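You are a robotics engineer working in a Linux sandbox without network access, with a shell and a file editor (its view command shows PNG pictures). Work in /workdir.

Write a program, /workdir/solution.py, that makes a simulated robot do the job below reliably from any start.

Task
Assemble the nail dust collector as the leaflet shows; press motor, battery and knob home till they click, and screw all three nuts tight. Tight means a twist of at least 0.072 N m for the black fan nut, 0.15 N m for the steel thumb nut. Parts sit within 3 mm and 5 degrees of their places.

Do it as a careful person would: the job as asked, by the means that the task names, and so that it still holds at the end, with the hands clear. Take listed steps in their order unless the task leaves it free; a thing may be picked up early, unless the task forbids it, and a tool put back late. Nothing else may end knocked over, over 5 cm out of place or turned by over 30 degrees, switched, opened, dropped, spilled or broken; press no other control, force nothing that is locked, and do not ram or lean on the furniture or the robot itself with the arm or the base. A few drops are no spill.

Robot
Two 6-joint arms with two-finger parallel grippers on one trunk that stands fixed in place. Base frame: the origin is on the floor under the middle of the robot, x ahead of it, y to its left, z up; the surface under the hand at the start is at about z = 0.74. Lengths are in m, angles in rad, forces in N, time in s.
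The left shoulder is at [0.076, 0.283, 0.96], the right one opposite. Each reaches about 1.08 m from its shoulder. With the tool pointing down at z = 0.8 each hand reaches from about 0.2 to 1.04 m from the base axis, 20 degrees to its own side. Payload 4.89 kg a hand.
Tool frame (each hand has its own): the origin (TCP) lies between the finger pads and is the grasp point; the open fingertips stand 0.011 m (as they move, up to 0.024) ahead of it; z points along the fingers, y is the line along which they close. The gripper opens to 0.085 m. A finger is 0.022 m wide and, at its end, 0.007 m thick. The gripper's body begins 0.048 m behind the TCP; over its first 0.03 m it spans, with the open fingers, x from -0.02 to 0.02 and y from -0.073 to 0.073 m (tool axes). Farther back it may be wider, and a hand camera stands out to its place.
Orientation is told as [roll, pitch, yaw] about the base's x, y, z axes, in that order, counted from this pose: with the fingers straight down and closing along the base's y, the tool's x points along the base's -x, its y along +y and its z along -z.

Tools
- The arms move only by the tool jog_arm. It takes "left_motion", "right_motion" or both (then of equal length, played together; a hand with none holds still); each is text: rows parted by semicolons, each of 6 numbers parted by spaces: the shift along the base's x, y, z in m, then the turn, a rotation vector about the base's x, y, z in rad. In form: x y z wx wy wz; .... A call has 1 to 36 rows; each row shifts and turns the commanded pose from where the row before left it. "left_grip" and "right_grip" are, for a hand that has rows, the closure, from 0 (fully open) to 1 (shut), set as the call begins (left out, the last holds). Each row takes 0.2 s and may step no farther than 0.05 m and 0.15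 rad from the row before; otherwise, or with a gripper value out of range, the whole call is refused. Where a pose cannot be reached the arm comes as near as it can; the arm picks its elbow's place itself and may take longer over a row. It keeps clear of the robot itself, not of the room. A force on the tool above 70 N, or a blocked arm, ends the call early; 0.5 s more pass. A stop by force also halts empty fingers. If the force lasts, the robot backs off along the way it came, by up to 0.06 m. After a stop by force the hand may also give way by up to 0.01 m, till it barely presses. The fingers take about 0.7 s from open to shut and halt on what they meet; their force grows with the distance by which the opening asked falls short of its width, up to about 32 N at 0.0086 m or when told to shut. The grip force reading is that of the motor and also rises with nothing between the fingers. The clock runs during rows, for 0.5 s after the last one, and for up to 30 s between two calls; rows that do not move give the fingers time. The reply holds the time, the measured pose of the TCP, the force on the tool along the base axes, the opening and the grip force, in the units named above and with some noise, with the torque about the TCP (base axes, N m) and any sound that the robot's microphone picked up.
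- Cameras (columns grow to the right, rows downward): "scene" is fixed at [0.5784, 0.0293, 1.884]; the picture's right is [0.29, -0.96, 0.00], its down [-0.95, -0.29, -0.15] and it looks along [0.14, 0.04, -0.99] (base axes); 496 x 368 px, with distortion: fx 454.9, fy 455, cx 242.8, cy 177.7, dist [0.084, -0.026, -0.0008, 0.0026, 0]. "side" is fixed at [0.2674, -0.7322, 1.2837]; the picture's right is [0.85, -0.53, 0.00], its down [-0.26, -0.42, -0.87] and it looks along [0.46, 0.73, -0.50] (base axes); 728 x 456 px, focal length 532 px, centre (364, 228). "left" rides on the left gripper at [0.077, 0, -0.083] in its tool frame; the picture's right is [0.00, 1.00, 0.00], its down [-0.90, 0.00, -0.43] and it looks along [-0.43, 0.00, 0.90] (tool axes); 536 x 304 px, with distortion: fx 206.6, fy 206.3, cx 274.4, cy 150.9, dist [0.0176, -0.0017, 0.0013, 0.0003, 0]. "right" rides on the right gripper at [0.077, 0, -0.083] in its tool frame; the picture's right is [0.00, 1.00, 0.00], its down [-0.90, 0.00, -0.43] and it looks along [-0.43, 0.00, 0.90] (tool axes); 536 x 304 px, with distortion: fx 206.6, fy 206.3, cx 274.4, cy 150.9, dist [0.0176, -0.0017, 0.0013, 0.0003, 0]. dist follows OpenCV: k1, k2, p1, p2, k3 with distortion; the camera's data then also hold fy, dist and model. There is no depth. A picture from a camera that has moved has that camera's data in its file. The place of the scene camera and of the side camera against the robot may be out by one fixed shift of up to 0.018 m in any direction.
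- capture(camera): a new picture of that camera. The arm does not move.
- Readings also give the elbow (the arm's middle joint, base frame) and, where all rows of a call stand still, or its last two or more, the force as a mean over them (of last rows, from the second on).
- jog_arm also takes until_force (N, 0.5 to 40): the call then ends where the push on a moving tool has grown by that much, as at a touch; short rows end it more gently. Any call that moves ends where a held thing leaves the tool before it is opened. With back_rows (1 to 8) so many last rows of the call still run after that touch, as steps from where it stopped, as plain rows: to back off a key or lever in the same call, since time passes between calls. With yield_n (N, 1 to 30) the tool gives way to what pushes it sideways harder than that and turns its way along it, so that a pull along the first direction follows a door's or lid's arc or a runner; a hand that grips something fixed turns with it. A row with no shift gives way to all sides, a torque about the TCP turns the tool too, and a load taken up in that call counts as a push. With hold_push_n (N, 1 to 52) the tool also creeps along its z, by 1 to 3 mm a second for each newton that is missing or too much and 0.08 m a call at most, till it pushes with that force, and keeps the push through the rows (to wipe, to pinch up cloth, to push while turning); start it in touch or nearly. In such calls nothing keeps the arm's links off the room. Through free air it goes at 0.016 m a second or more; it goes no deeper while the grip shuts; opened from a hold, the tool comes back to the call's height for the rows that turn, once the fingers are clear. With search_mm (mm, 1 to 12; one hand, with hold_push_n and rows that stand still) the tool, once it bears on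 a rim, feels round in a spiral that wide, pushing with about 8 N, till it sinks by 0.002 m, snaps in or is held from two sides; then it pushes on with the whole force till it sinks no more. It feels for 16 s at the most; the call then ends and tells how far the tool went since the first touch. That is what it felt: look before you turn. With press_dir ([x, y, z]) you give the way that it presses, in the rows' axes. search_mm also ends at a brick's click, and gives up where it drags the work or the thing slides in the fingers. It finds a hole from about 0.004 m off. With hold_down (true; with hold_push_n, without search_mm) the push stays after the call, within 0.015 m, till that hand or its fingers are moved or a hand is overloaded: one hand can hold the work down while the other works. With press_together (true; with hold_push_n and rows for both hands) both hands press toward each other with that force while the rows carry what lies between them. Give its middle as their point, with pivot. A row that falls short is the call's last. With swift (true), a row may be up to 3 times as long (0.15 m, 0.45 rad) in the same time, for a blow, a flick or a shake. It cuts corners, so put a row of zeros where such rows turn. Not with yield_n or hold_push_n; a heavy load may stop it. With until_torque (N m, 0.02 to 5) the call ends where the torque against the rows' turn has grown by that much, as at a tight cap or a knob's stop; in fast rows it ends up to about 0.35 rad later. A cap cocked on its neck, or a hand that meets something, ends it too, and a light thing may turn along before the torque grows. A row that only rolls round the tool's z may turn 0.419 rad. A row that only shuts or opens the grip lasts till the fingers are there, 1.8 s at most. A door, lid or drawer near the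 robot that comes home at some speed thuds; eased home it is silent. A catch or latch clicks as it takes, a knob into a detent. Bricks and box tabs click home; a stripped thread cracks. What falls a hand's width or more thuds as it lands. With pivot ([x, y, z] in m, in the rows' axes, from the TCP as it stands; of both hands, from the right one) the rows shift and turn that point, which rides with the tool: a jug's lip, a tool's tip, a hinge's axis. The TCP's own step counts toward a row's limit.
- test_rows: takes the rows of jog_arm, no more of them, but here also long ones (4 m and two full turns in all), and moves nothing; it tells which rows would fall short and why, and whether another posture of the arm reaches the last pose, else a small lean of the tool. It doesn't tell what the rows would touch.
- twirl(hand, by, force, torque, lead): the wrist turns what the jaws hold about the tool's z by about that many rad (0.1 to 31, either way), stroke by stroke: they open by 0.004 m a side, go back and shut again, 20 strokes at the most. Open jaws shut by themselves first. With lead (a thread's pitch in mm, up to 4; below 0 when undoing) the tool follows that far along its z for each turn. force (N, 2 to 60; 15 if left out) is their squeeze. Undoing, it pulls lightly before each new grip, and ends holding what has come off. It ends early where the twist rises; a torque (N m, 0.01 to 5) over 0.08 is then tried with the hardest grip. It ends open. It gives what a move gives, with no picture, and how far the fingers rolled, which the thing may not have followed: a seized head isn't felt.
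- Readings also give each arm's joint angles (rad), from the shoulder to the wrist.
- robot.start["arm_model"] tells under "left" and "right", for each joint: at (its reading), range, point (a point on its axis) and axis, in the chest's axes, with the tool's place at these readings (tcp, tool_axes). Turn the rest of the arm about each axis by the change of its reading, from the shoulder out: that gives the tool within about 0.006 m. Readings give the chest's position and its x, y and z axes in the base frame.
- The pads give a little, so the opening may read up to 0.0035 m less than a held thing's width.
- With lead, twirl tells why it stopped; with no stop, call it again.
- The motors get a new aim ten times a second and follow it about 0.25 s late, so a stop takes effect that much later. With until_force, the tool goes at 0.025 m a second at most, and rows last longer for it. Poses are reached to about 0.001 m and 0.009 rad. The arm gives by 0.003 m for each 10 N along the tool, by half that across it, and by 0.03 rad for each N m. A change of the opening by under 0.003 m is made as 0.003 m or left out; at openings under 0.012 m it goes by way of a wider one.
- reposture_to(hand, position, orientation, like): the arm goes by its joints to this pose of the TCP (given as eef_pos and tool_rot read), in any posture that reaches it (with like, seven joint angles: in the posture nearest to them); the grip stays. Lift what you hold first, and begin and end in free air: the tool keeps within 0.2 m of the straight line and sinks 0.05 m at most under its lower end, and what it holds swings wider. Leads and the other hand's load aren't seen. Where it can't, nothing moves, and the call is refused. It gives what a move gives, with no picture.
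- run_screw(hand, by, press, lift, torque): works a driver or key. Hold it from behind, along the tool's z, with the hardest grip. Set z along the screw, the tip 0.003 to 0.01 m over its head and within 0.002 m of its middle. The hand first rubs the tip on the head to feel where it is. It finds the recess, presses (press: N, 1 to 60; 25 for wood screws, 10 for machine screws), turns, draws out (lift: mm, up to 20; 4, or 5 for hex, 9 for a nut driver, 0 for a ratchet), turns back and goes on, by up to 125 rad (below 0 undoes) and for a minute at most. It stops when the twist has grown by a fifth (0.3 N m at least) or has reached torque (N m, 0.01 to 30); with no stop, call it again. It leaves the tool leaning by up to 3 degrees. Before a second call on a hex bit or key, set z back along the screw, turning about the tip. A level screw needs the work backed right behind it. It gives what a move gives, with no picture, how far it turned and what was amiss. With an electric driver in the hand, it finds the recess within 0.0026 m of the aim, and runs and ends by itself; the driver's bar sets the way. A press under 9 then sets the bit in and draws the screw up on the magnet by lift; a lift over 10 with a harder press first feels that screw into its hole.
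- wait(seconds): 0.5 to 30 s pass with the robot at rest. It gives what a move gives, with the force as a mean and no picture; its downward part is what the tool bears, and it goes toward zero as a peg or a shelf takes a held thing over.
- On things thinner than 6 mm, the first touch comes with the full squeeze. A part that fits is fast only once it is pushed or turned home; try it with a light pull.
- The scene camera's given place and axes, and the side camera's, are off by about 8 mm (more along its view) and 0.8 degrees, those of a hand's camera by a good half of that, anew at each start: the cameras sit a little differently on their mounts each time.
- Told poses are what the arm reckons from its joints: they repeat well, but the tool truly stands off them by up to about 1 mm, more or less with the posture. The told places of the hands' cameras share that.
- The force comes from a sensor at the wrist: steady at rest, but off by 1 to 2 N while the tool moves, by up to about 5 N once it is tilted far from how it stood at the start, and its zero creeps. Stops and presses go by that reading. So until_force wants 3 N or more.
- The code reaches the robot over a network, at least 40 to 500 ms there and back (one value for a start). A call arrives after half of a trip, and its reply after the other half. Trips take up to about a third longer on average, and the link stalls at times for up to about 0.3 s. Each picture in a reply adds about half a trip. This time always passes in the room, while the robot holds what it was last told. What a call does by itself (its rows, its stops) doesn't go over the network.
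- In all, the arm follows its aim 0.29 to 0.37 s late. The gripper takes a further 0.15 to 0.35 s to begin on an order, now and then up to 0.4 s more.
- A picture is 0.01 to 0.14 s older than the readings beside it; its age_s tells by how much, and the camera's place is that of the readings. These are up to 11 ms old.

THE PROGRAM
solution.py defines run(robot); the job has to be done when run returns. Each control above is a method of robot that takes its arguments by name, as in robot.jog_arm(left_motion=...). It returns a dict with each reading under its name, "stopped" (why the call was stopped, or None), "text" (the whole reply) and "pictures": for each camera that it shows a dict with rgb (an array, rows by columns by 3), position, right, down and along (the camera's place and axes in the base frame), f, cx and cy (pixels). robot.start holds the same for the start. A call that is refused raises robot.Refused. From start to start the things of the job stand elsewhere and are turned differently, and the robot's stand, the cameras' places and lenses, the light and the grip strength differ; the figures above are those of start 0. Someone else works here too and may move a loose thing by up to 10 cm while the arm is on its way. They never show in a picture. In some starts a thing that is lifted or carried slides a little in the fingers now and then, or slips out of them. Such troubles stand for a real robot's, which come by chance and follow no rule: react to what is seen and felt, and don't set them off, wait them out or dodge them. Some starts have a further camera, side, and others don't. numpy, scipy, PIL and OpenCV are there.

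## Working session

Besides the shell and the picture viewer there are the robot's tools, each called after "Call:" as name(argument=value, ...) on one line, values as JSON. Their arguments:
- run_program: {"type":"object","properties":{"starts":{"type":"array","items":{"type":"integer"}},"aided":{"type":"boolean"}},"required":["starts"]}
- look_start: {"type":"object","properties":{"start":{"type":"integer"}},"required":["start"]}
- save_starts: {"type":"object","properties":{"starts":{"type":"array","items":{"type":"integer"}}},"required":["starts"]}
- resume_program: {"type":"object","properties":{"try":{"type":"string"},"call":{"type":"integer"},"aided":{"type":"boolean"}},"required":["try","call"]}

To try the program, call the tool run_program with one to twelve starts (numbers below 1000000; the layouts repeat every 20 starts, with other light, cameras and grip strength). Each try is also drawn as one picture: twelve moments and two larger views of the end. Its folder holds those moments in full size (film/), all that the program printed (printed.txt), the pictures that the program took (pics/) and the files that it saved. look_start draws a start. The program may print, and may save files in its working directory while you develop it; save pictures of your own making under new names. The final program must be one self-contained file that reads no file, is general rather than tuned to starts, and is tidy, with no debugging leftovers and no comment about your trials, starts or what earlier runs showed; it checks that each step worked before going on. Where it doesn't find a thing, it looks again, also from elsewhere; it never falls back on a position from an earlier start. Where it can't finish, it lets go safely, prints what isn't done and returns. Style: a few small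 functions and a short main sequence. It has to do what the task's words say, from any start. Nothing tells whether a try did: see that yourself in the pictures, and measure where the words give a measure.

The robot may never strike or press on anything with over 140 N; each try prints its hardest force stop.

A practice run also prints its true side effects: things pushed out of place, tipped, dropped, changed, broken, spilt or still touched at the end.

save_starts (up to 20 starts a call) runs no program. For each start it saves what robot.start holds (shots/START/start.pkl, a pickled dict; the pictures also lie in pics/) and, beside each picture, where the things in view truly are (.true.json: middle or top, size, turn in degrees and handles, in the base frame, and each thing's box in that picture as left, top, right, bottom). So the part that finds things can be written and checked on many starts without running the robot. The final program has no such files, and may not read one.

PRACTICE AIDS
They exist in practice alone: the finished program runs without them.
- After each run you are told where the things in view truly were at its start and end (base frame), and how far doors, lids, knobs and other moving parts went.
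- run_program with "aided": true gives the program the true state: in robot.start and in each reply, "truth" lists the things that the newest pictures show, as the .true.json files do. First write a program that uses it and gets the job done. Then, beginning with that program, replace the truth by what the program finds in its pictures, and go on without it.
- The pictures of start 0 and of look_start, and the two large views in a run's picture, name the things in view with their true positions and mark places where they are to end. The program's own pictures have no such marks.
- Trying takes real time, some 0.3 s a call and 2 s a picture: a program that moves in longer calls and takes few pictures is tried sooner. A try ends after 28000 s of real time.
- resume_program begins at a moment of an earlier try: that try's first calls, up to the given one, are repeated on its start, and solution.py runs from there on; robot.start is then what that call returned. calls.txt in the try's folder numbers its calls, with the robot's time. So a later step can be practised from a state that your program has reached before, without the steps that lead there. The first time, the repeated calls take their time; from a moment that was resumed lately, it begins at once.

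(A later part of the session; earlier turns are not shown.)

View /workdir/v/a.png

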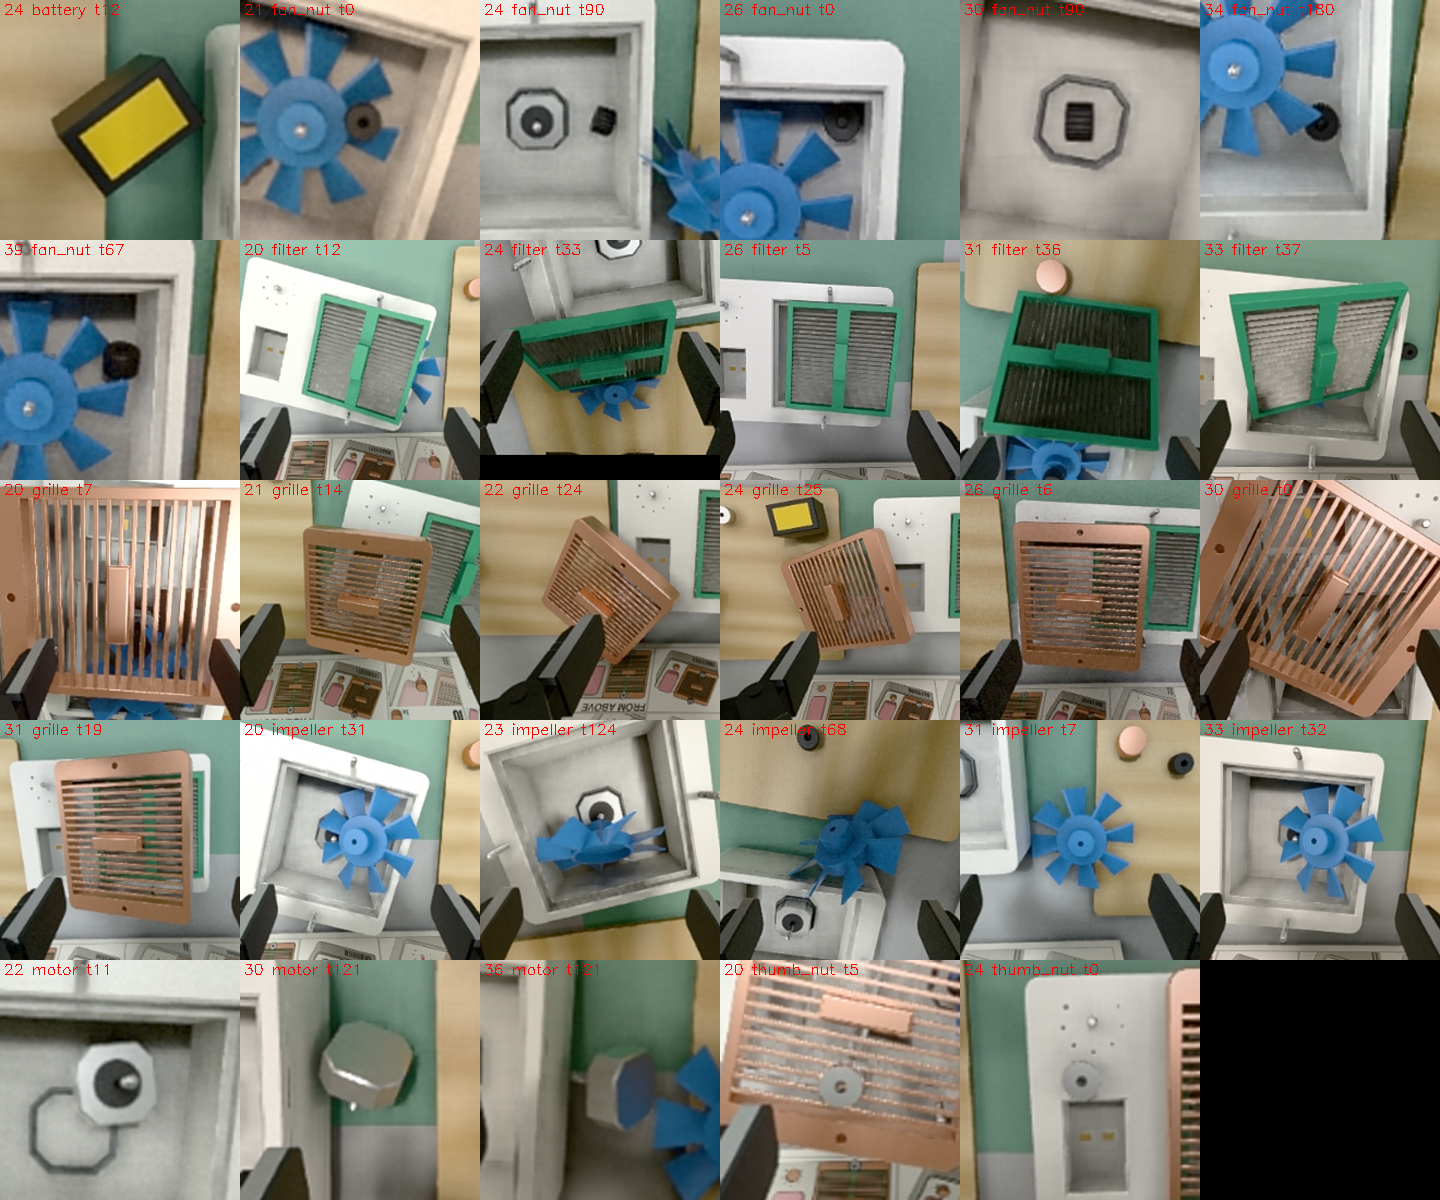

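```bash
cd /workdir; wc -l src/*; cat mk; cat src/10_geometry.py src/20_vision.py
```

```text
  146 src/10_geometry.py
  177 src/20_vision.py
  151 src/22_find.py
   92 src/25_models.py
  181 src/30_hand.py
  260 src/40_bench.py
  369 src/50_job.py
 1376 total
#!/bin/bash
cd /workdir; cat src/[0-9]*.py "$@" > solution.py; python3 -m py_compile solution.py
import math
import re
from dataclasses import dataclass, replace
from functools import cache, cached_property
from itertools import product

import cv2
import numpy as np
from scipy.spatial import ConvexHull
from scipy.spatial.transform import Rotation

MM = 0.001
X, Y, Z = np.eye(3)


# ---------------------------------------------------------------- geometry

def turn(vector):
    return Rotation.from_rotvec(vector).as_matrix()


def turn_of(matrix):
    return Rotation.from_matrix(matrix).as_rotvec()


def unit(v):
    return v / (np.linalg.norm(v, axis=-1, keepdims=True) + 1e-12)


def wrap(angle, period=2 * math.pi):
    return (angle + period / 2) % period - period / 2


@dataclass
class Pose:
    p: np.ndarray
    R: np.ndarray

    def __call__(self, points):
        return np.asarray(points) @ self.R.T + self.p

    def __matmul__(self, other):
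        return Pose(self(other.p), self.R @ other.R)

    def inverse(self):
        return Pose(-self.p @ self.R, self.R.T)

    def moved(self, shift):
        return Pose(self.p + shift, self.R)

    def turned(self, vector):
        return Pose(self.p, turn(vector) @ self.R)

    @property
    def yaw(self):
        return math.atan2(self.R[1, 0] - self.R[0, 1], self.R[0, 0] + self.R[1, 1])

    @property
    def tilt(self):
        return math.acos(np.clip(self.R[2, 2], -1, 1))


def upright(x, y, z, yaw=0.0):
    return Pose(np.array([x, y, z], float), turn(Z * yaw))


def disc(radius, x=0, y=0, sides=28):
    a = np.arange(sides) * 2 * math.pi / sides
    return np.c_[x + radius * np.cos(a), y + radius * np.sin(a)]


def plate(length, width, x=0, y=0, corner=0, steps=5):
    """A rectangle's outline, its corners cut (steps=1) or rounded."""
    a = np.linspace(0, math.pi / 2, steps + 1 if corner else 1)
    q = np.c_[length / 2 + corner * (np.cos(a) - 1), width / 2 + corner * (np.sin(a) - 1)]
    return np.vstack([q, q[::-1] * [-1, 1], -q, q[::-1] * [1, -1]]) + [x, y]


def at(outline, z):
    return np.c_[outline, np.full(len(outline), z)] * MM


def prism(outline, low, high):
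    return np.vstack([at(outline, low), at(outline, high)])


def beyond(planes, points):
    return (points @ planes[:, :-1].T + planes[:, -1]).max(1)


class Shape:
    """A thing's edges, from convex solids and flat marks; screens only hide edges."""

    def __init__(self, solids=(), marks=(), screens=(), spacing=1.5):
        self.solids, self.marks, self.screens = list(solids), list(marks), list(screens)
        edges, self.hulls = [], []
        for k, points in enumerate([*solids, *screens]):
            hull = ConvexHull(points)
            self.hulls.append(np.unique(hull.equations.round(7), axis=0))
            normals = hull.equations[:, :3]
            for i, j in np.argwhere(hull.neighbors > np.arange(len(normals))[:, None]):
                a, b = points[np.delete(hull.simplices[i], j)]
                n, m = normals[i], normals[hull.neighbors[i, j]]
                if k < len(solids) and n @ m < 0.9999:
                    edges.append((a, b, n, m))
        for mark in marks:
            n = unit(np.cross(mark[1] - mark[0], mark[2] - mark[1]))
            edges += [(a, b, n, n) for a, b in zip(mark, np.roll(mark, -1, 0))]
        rows = []
        for a, b, n, m in edges:
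            length = np.linalg.norm(b - a)
            count = max(1, round(length / (spacing * MM)))
            rows += [np.r_[a + (b - a) * (i + 0.5) / count, (b - a) / length, n, m, length / count]
                     for i in range(count)]
        self.points, self.tangents, self.n, self.m, self.lengths = np.hsplit(np.array(rows), [3, 6, 9, 12])
        crease = (self.n * self.m).sum(1)
        self.sharp = (crease < 0.8) | (crease > 0.9999)
        self.corners = np.vstack([*solids, *screens, *marks])
        self.bounds = np.unique(ConvexHull(self.corners).equations.round(7), axis=0)
        self.middle = (self.corners.min(0) + self.corners.max(0)) / 2
        self.radius = np.linalg.norm((self.corners - self.middle)[:, :2], axis=1).max()

    def distance(self, points):
        """How far the points are outside the shape's convex wrapping."""
        return beyond(self.bounds, points)

    def clearance(self, points):
        """The least distance of the points from the solids themselves, 0.01 at most."""
        near = points[self.distance(points) < 0.01]
        return min(beyond(planes, near).min(initial=0.01) for planes in self.hulls)

    def hides(self, points, eye, depth=0.4 * MM):
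        rays, hidden = unit(eye - points), np.zeros(len(points), bool)
        for planes in self.hulls:
            slope = rays @ planes[:, :3].T
            t = -(points @ planes[:, :3].T + planes[:, 3]) / np.where(abs(slope) < 1e-9, 1e-9, slope)
            enter = np.where(slope <= -1e-9, t, 0).max(1).clip(0)
            hidden |= np.where(slope > -1e-9, t, 9).min(1) - enter > depth
        return hidden

    def visible(self, eye, most=9999):
        rays = unit(eye - self.points)
        front, other = (self.n * rays).sum(1) > 0.03, (self.m * rays).sum(1) > 0.03
        index = np.flatnonzero((front ^ other) | (front & self.sharp))
        index = index[::len(index) // most + 1]
        return index[~self.hides(self.points[index] + rays[index] * 0.2 * MM, eye)]


# ---------------------------------------------------------------- pictures and fitting

class View:
    """One picture, with the pose of its camera corrected by the hand's mount."""

    def __init__(self, picture, eye):
        self.rgb = np.asarray(picture["rgb"], np.uint8)
        self.image = cv2.GaussianBlur(np.sqrt(self.rgb.astype(np.float32) + 6) * 16, (0, 0), 0.6)
        axes = np.c_[picture["right"], picture["down"], picture["along"]]
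        self.told = Pose(np.array(picture["position"], float), Rotation.from_matrix(axes).as_matrix())
        self.f = np.array([picture["f"], picture.get("fy", picture["f"])])
        self.centre = np.array([picture["cx"], picture["cy"]])
        self.dist = np.array(picture.get("dist", np.zeros(5)), float)
        self.eye, self.tool = eye, None
        self.free = np.ones(self.rgb.shape[:2], np.uint8)

    @property
    def pose(self):
        return self.told @ self.eye.mount

    def pixels(self, local):
        x, y = (local[:, :2] / local[:, 2:].clip(0.01)).clip(-2.2, 2.2).T
        k1, k2, p1, p2, k3 = self.dist
        r = x * x + y * y
        s = 1 + r * (k1 + r * (k2 + r * k3))
        return np.c_[x * s + 2 * p1 * x * y + p2 * (r + 2 * x * x),
                     y * s + 2 * p2 * x * y + p1 * (r + 2 * y * y)] * self.f + self.centre

    def project(self, points):
        return self.pixels(self.pose.inverse()(points))

    def sample(self, image, px, border=cv2.BORDER_REPLICATE):
        return cv2.remap(image, px.astype(np.float32), None, cv2.INTER_LINEAR, borderMode=border)

    def sees(self, px):
        return self.sample(self.free, px[None], cv2.BORDER_CONSTANT)[0] > 0

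    def silhouette(self, points):
        mask = np.zeros_like(self.free)
        return cv2.fillConvexPoly(mask, cv2.convexHull(self.project(points).round().astype(np.int32)), 1)

    def blank(self, *solids):
        """Leaves what these solids hide out of all further use."""
        for points in solids:
            self.free[self.silhouette(points) > 0] = 0
        self.free = cv2.erode(self.free, np.ones((5, 5), np.uint8), borderValue=0)

    def cast(self):
        """The tint of the brightest things in the picture."""
        seen = self.rgb[self.free > 0] + 6.0
        return np.median(tint(seen[seen.sum(1) >= np.percentile(seen.sum(1), 96)]), axis=0)

    @cached_property
    def colours(self):
        """For each material, how much each pixel looks like it, from 0 to 1."""
        rgb = cv2.GaussianBlur(self.rgb.astype(np.float32), (0, 0), 0.7) + 6
        seen = rgb[self.free > 0]
        greys = seen[(abs(tint(seen) - self.eye.white - [0.03, 0]) < 0.2).all(1)]
        if not len(greys):
            greys = seen
        logs = np.log(rgb / np.median(greys[tint(greys)[:, 1] >= np.median(tint(greys)[:, 1])], axis=0))
        red, blue, light = logs[..., 0] - logs[..., 1], logs[..., 2] - logs[..., 1], logs.mean(2)
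        around = cv2.medianBlur(self.rgb, 41).astype(np.float32) + 6
        power, upright_edge, slanted_edge = (cv2.GaussianBlur(part, (0, 0), 2.0) for part in self.gradients)
        rounded = power - np.hypot(upright_edge, slanted_edge)
        grey, coppery = ramp(np.hypot(red, blue / 2), 0.2, 0.1), ramp(red + 0.22 * blue, 0.13, 0.22)
        black = ramp(np.log(rgb.max(2) / around.max(2).clip(np.median(seen) / 1.5)), -0.5, -1.0)
        yellow = ramp(blue, -1.0, -1.4) * (1 - coppery) * ramp(light, -1.2, -0.8)
        return dict(white=grey * ramp(light, 0.05, 0.25), steel=grey * rounded / (rounded + 150), black=black,
                    battery=np.maximum(ramp(np.log(rgb.max(2) / np.median(seen)), -0.7, -1.1), yellow),
                    blue=ramp(blue, 0.15, 0.35) * ramp(red, -0.1, -0.4),
                    green=ramp(red, -0.55, -0.85) * ramp(blue, 0.1, 0),
                    pink=ramp(red, 0.12, 0.22) * ramp(blue, -0.2, -0.1), copper=coppery * ramp(blue, -0.06, -0.16),
                    wood=ramp(blue, -0.2, -0.4) * ramp(red, 0, 0.1) * (1 - coppery))

    @cached_property
    def gradients(self):
        gx, gy = (cv2.Sobel(self.image, -1, *axis) / 6 for axis in ((1, 0), (0, 1)))
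        return (gy * gy + gx * gx).sum(2), (gy * gy - gx * gx).sum(2), -2 * (gx * gy).sum(2)

    @cached_property
    def edges(self):
        """For eight directions, how near each pixel is to an edge that runs that way."""
        _, upright_edge, slanted_edge = self.gradients
        maps = []
        for angle in np.arange(8) * math.pi / 4:
            power = (upright_edge * math.cos(angle) + slanted_edge * math.sin(angle)).clip(0)
            maps.append(cv2.GaussianBlur(power / (power + 60), (0, 0), 1.2) * self.free)
        return np.pad(maps, ((0, 0), (1, 1), (1, 1)))


def tint(rgb):
    return np.log(rgb[:, ::2] / rgb[:, 1:2])


def ramp(value, zero, one):
    return ((value - zero) / (one - zero)).clip(0, 1)


def edge_profiles(view, shape, pose, offsets):
    """The colour steps across each visible edge of the shape, and how those edges move."""
    camera = view.pose
    index = shape.visible(pose.inverse()(camera.p))
    relative = camera.inverse() @ pose
    local = relative(shape.points[index])
    px = view.pixels(local)
    along = view.pixels(local + shape.tangents[index] @ relative.R.T * shape.lengths[index]) - px
    keep = view.sees(px) & (local[:, 2] > 0.03) if len(px) else np.zeros(0, bool)
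    if not keep.any():
        return None
    local, px, along = local[keep], px[keep], along[keep]
    normal = unit(along[:, ::-1] * [1, -1])
    line = px[:, None] + normal[:, None] * offsets[:, None]
    step = sum(view.sample(view.image, line + (along * s + normal * 0.7)[:, None])
               - view.sample(view.image, line + (along * s - normal * 0.7)[:, None]) for s in (-0.3, 0.3))
    pull = np.c_[normal, -(normal * local[:, :2]).sum(1) / local[:, 2]] * view.f[0] / local[:, 2:]
    return np.linalg.norm(step, axis=2) / 3.5, np.linalg.norm(along, axis=1), local, pull


def edge_offsets(view, shape, pose, reach):
    offsets = np.arange(-reach, reach + 0.01, 0.5)
    found = edge_profiles(view, shape, pose, offsets)
    if found is None:
        return None
    steps, lengths, local, pull = found
    peaks = (steps[:, 1:-1] >= steps[:, :-2]) & (steps[:, 1:-1] > steps[:, 2:])
    merit = peaks * np.sqrt(steps[:, 1:-1]) * np.exp(-(offsets[1:-1] / reach) ** 2)
    rows, best = np.arange(len(steps)), merit.argmax(1) + 1
    a, b, c = steps[rows, best - 1], steps[rows, best], steps[rows, best + 1]
    offset = offsets[best] + (0.25 * (a - c) / np.minimum(a - 2 * b + c, -1e-6)).clip(-0.3, 0.3)
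    return offset, peaks.any(1) * b * b / (b * b + 30), lengths, local, pull


def edge_match(views, shape, pose):
    """The share of the shape's visible edges that the pictures bear out."""
    good = total = 0.0
    for view in views:
        found = edge_offsets(view, shape, pose, 2)
        if found:
            offset, strength, lengths = found[:3]
            good += (lengths * strength * np.exp(-(offset / 0.8) ** 2)).sum()
            total += lengths.sum()
    return good / (total + 10)


def fit(views, shape, pose, slack, reaches=(6, 4, 3, 2, 2, 2), eye=None):
    """Moves the pose, within about its slack, onto the pictured edges; with an eye, its mount too."""
    start = pose
    stiffness = 1 / np.r_[slack, [6 * MM] * 3, [0.012] * 3] ** 2
    for reach in reaches:
        A, b = [], []
        for view in views:
            found = edge_offsets(view, shape, pose, reach)
            if found:
                offset, strength, lengths, local, pull = found
                camera = view.pose
                world = pull @ camera.R.T
                A.append(np.c_[world, np.cross(camera(local) - pose.p, world),
                               -pull * (view.eye is eye), -np.cross(local, pull) * (view.eye is eye)])
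                b.append(np.c_[offset, strength * lengths])
        if not A:
            break
        count = 12 if eye else 6
        A, (offset, weight), prior = np.vstack(A)[:, :count], np.vstack(b).T, stiffness[:count]
        drift = np.r_[pose.p - start.p, turn_of(pose.R @ start.R.T)]
        if eye:
            drift = np.r_[drift, eye.mount.p, turn_of(eye.mount.R)]
        x = np.zeros(count)
        for _ in range(5):
            w = weight / (1 + ((offset - A @ x) / (0.22 * reach)) ** 2) ** 2
            x = np.linalg.solve(A.T @ (A * w[:, None]) + np.diag(prior), A.T @ (w * offset) - prior * drift)
        pose = pose.moved(x[:3]).turned(x[3:6])
        if eye:
            eye.mount = eye.mount @ Pose(x[6:9], turn(x[9:]))
    return pose
```

```bash
cd /workdir; cat src/22_find.py src/25_models.py
```

```text
# ---------------------------------------------------------------- finding things

TABLE = 0.74
FLOORS = (TABLE + 8 * MM, TABLE)
LIKELY, SURE = 0.33, 0.62
FREELY = [5 * MM, 5 * MM, 4 * MM, 0.2, 0.2, 0.2]
RESTING = [5 * MM, 5 * MM, 0.2 * MM, 0.001, 0.001, 0.2]
ON_TABLE = [0.01, 0.01, 0.02 * MM, 0.0001, 0.0001, 0.1]


@dataclass(eq=False)
class Kind:
    name: str
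    shape: Shape
    colour: str
    period: float = 0.0         # the least turn that leaves it unchanged; 0 if it is round
    leans: tuple = (0,)         # the tilts at which it is sought
    handle: int = 0             # which of its solids the fingers take
    two_faced: bool = False     # it looks much the same upside down
    shelves: tuple = ()         # heights at which another thing may come to lie on it

    def attitudes(self, lean):
        """The ways in which it may lie at that lean."""
        step = min(0.5, 6 * MM / self.shape.radius)
        return [turn(Z * yaw) @ turn(Y * lean) @ turn(Z * side)
                for side in np.arange(0, self.period * bool(lean) or 0.1, math.pi / 4)
                for yaw in np.arange(0, 2 * math.pi if lean else self.period or 0.1, step)]


@dataclass(eq=False)
class Thing:
    kind: Kind
    pose: Pose
    score: float = 0.0
    views: tuple = ()

    @property
    def middle(self):
        return self.pose(self.kind.shape.middle)

    @property
    def corners(self):
        return self.pose(self.kind.shape.corners)

    def distance(self, points):
        return self.kind.shape.distance(self.pose.inverse()(points))

    def clearance(self, points):
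        return self.kind.shape.clearance(self.pose.inverse()(points))

    def hides(self, point, eye):
        return self.kind.shape.hides(*(self.pose.inverse()(p) for p in ([point], eye)))[0]

    def flipped(self):
        return replace(self, pose=self.pose @ Pose(2 * self.kind.shape.middle, turn(X * math.pi)))


def best_views(views, point, count=3):
    def merit(view):
        ray = point - view.pose.p
        return view.sees(view.project(point + at(disc(15, sides=6), 0))).mean() * -ray[2] / (ray @ ray)
    return [view for view in sorted(views, key=merit, reverse=True)[:count] if merit(view) > 0]


def patches(views, kind, area, height):
    """Places in the area where the kind's colour makes a patch of about its size, with their strength, strongest first."""
    size = min(kind.shape.radius, 0.1)
    cell = max(2.5 * MM, size / 10)
    grid = np.mgrid[area[0][0]:area[1][0]:cell, area[0][1]:area[1][1]:cell, height:height + 1].T[0]
    total, weight = np.zeros((2, *grid.shape[:2]))
    for view in views:
        px, ray = view.project(grid.reshape(-1, 3)).reshape(len(grid), -1, 2), grid - view.pose.p
        trust = view.sample(view.free, px, cv2.BORDER_CONSTANT) * (ray[..., 2] / (ray * ray).sum(2)) ** 4
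        total += trust * view.sample(view.colours[kind.colour], px)
        weight += trust
    inner, outer = (cv2.GaussianBlur(total / (weight + 1e-3), (0, 0), k * size / cell) for k in (0.5, 1.2))
    response, window = inner - 0.8 * outer, np.ones((2 * round(size / cell) + 1,) * 2, np.uint8)
    peaks = (response == cv2.dilate(response, window)) & (response > 0.03)
    return sorted(zip(grid[peaks], response[peaks]), key=lambda pair: -pair[1])


def slide_scores(views, shape, pose, shifts):
    """How well the pictures bear out the shape's edges, for each shift of its pose."""
    total, seen = np.zeros(len(shifts)), np.full(len(shifts), 25.0)
    for view in views:
        camera = view.pose
        index, relative = shape.visible(pose.inverse()(camera.p), 70), camera.inverse() @ pose
        local = relative(shape.points[index])
        px = view.pixels(local)
        along = view.pixels(local + shape.tangents[index] @ relative.R.T * MM) - px
        way = np.round(np.arctan2(along[:, 1], along[:, 0]) * 8 / math.pi).astype(int) % 8
        x, y, z = local.T.astype(np.float32)[:, None] + (shifts @ camera.R).T.astype(np.float32)[..., None]
        warp = (px + 1.5 - local[:, :2] / local[:, 2:] * view.f).astype(np.float32)
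        u, v = ((w / z * view.f[i] + warp[:, i]).clip(0, view.free.shape[1 - i] + 1).astype(int)
                for i, w in enumerate((x, y)))
        total += view.edges[way, v, u].sum(1)
        seen += np.pad(view.free, 1)[v, u].sum(1)
    return total / seen


def guesses(views, shape, attitudes, point, span, floors):
    """Poses near the point that rest on one of the floors, the best borne out first."""
    steps = np.arange(-span, span, 1.6 * np.linalg.norm(point - views[0].pose.p) / views[0].f[0])
    shifts = np.stack(np.meshgrid(steps, steps, floors), -1).reshape(-1, 3) - floors[0] * Z
    scored = []
    for R in attitudes:
        pose = Pose(np.r_[(point - R @ shape.middle)[:2], floors[0] - (shape.corners @ R[2]).min(initial=0)], R)
        scores = slide_scores(views, shape, pose, shifts)
        scored.append((scores.max(), pose.moved(shifts[scores.argmax()])))
    return [pose for _, pose in sorted(scored, key=lambda pair: -pair[0])]


def judged(views, kind, pose, floors=FLOORS):
    """The thing as fitted from this pose on, with its score; level if it may be, on the first floor if in doubt."""
    shape = kind.shape
    pose = fit(views, shape, pose, FREELY, (9, 7, 5, 4, 3, 2, 2) if shape.radius > 0.06 else (4, 3, 2, 2, 2))
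    match = edge_match(views, shape, pose)
    if pose.tilt < 0.4:
        floor = min(floors, key=lambda z: abs(z - pose.p[2]) + 3 * MM * (z != floors[0]))
        level = upright(*pose(shape.middle)[:2], floor, pose.yaw)
        refitted = fit(views, shape, level, RESTING, (3, 2, 2))
        if 1.12 * edge_match(views, shape, refitted) > match:
            pose, match = upright(*refitted.p[:2], floor, refitted.yaw), 1.12 * edge_match(views, shape, refitted)
        elif pose.tilt * shape.radius < 2.2 * MM and abs(pose.p[2] - floor) < 5 * MM:
            pose = level
    masks = [view.silhouette(pose(shape.corners)) & view.free for view in views]
    share = sum((view.colours[kind.colour] * mask).sum() for view, mask in zip(views, masks)) / (np.sum(masks) + 1)
    return Thing(kind, pose, match * min(1, share / 0.2), views)


def best_of(things):
    return max(things, key=lambda thing: thing.score, default=None)


def recognise(views, kind, area, others=(), floors=FLOORS, least=LIKELY):
    """The best match for the kind in the area, apart from the other things, or None."""
    shape, merits = kind.shape, {}
    places = [(point, strength) for point, strength in patches(views, kind, area, np.mean(floors) + shape.middle[2])
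              if all(other.distance(point[None]) > 4 * MM for other in others)]
    for point, strength in places[:6]:
        near = best_views(views, point)
        for lean in kind.leans if near else ():
            for pose in guesses(near, shape, kind.attitudes(lean), point, 6 * MM + 0.65 * shape.radius, floors)[:3]:
                thing = judged(near, kind, pose, floors)
                if thing.score > least:
                    merits[thing] = thing.score * strength ** 0.5
            if merits and best_of(merits).score > SURE + 0.12 * (lean != kind.leans[-1]):
                return best_of(merits)
    return max(merits, key=merits.get, default=None)


# ---------------------------------------------------------------- the kit (mm, z up from each foot)

WELL, BAY, DIAL, STUD_Y, DECK = (-42, 0), (72.4, 23.6), (72.1, -54.9), 73, 70

DECK_MARKS = [at(plate(224, 164, corner=10), DECK), at(plate(40.2, 60.2, *BAY), DECK)] + [
    at(disc(1.2, DIAL[0] + 18 * math.cos(a), DIAL[1] + 18 * math.sin(a), 8), DECK)
    for a in np.radians([-30, 10, 50, 90, 130])]
WELL_MARKS = [at(plate(124.3, 124.3, *WELL), DECK)]
SOCKET_MARKS = [at(plate(47, 47, *WELL, 10.8, 1), 9), at(plate(38.3, 38.3, *WELL, 8.2, 1), 9)]
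WELL_WALLS = [prism(plate(10, 130, WELL[0] + s * 62), 2, 61) for s in (-1, 1)] + [
    prism(plate(130, 10, WELL[0], s * 62), 2, 61) for s in (-1, 1)]
STUDS = [prism(disc(2.5, WELL[0], s * STUD_Y, 12), DECK, 99) for s in (-1, 1)]
CASE = [prism(plate(*block), 0, DECK)
        for block in ((7.6, 164, -108.2), (91.6, 164, 66.2), (224, 19.6, 0, -72.2), (224, 19.6, 0, 72.2))]
HOUSING = Shape(STUDS, DECK_MARKS + WELL_MARKS + SOCKET_MARKS, WELL_WALLS + CASE, spacing=3)
BLADE = np.array([[25, 6.5, 11.8], [25, -6.5, 0], [51.7, -11, 0], [51.7, 11, 11.8]])
BLADES = [np.vstack([BLADE + [0, 0.6, -0.6], BLADE - [0, 0.6, -0.6]]) * MM @ turn(Z * k * math.pi / 4)
          for k in range(8)]
SLOPE = Pose(np.zeros(3), turn(X * math.pi / 3))
PANELS = [SLOPE(at(plate(100.5, 88, 100.5 * i - 151, 88 * j + 52), 0)) for i in range(4) for j in range(3)]
SHEET = SLOPE(at(plate(420, 303, 0, 151.5), 0))
ANY_LEAN = (0, 0.6, math.pi / 2)


def bore(radius, low, high):
    return [at(disc(radius, sides=14), high), at(disc(radius, sides=14), low)[::-1]]


SHAPES = dict(
    housing=HOUSING,
    leaflet=Shape([], [SHEET, *PANELS], [np.vstack([SHEET, at(plate(420, 193, 0, 96.5), 0)])], 10),
    board=Shape([prism(plate(260, 260, corner=6), 0, 8)], spacing=6),
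    grille=Shape([prism(plate(140, 164, corner=9), 0, 20), prism(plate(47, 14.5), 20, 33)],
                 [at(plate(126, 126), 20)] + [at(disc(2.8, 0, s * STUD_Y, 14), 20) for s in (-1, 1)], spacing=3),
    filter=Shape([prism(plate(124, 124), 0, 11.5), prism(plate(14, 40), 11.5, 23.5)],
                 [at(plate(49, 112, s * 31.5), 11.5) for s in (-1, 1)], spacing=3),
    impeller=Shape([prism(disc(26), 0, 11), prism(disc(12.6), 11, 25.5), *BLADES], bore(2.6, 0, 25.5), spacing=2.5),
    pad=Shape([np.vstack([prism(plate(55.5, 95.5, corner=11.7), 0.8, 18), at(plate(46.8, 86.5, corner=7.7), 28)])],
              spacing=2),
    battery=Shape([prism(plate(37.8, 59.8), 1.8, 42.5)], [at(plate(26.9, 45), 44.5)], spacing=2),
    motor=Shape([prism(plate(37.6, 37.6, corner=8, steps=1), 0, 16), prism(disc(2.5, sides=12), 18, 43)],
                [at(disc(11.7), 18)]),
    knob=Shape([prism(disc(12.7), 0, 15)]),
    fan_nut=Shape([prism(disc(9.7), 1.2, 13)], bore(3.1, 1.2, 13)),
    thumb_nut=Shape([np.vstack([at(disc(11.6), 0.3), at(disc(11.1), 13)])], bore(2.8, 0.3, 13)))

# The parts are sought in this order, the least mistakable first.
KINDS = {name: Kind(name, SHAPES[name], *looks, **more) for name, looks, more in [
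    ("housing", ("white", 2 * math.pi), dict(shelves=(3, 10, DECK + 1, DECK + 20))),
    ("leaflet", ("white", 2 * math.pi), {}),
    ("board", ("wood", math.pi / 2), {}),
    ("grille", ("copper", math.pi, (0, 0.5)), dict(handle=1, shelves=(20,))),
    ("filter", ("green", math.pi, (0, 0.6)), dict(handle=1, shelves=(11.5,))),
    ("impeller", ("blue", math.pi / 4, (0, 0.6)), dict(handle=1)),
    ("pad", ("pink", math.pi, (0, 0.2, 0.8, math.pi / 2)), dict(shelves=(28,))),
    ("battery", ("battery", math.pi, (0, 0.35, math.pi / 2)), dict(two_faced=True)),
    ("motor", ("steel", math.pi / 2, (0, 0.3, math.pi / 2, 2.12)), {}),
    ("knob", ("copper", 0, ANY_LEAN), dict(two_faced=True)),
    ("fan_nut", ("black", 0, ANY_LEAN), dict(two_faced=True)),
    ("thumb_nut", ("steel", 0, ANY_LEAN), dict(two_faced=True))]}


@dataclass(eq=False)
class Step:
    """One part of the leaflet's order. Lengths are in mm."""
    name: str
    seat: tuple         # its foot in the housing's frame
    width: float        # between the fingers
    tips: float         # the fingertips above its foot
    meets: float        # how far above the seat it may first touch
    rests: float = 0    # how far above the seat it stops once it has found its way in
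    across: float = 0   # the way the fingers close, from its own x (rad)
    click: bool = False
    twist: float = 0    # the least twist of a tight nut (N m)

    @property
    def kind(self):
        return KINDS[self.name]


STEPS = [Step("motor", (*WELL, 7), 38, 8, 6, 1.5, click=True),
         Step("impeller", (*WELL, 16.5), 25.6, 14, 28),
         Step("fan_nut", (*WELL, 42.5), 19.8, 3, 9, 4.5, twist=0.072),
         Step("filter", (*WELL, 61.3), 14, 13, 9),
         Step("grille", (*WELL, DECK), 14, 22, 30, across=math.pi / 2),
         Step("thumb_nut", (WELL[0], -STUD_Y, 90), 24, 2.5, 10, 4.5, twist=0.15),
         Step("thumb_nut", (WELL[0], STUD_Y, 90), 24, 2.5, 10, 4.5, twist=0.15),
         Step("battery", (*BAY, 40), 38, 33, 30, 10, click=True),
         Step("pad", (*BAY, DECK), 56, 10, 1),
         Step("knob", (*DIAL, DECK), 26, 5, 11, 2, click=True)]
```

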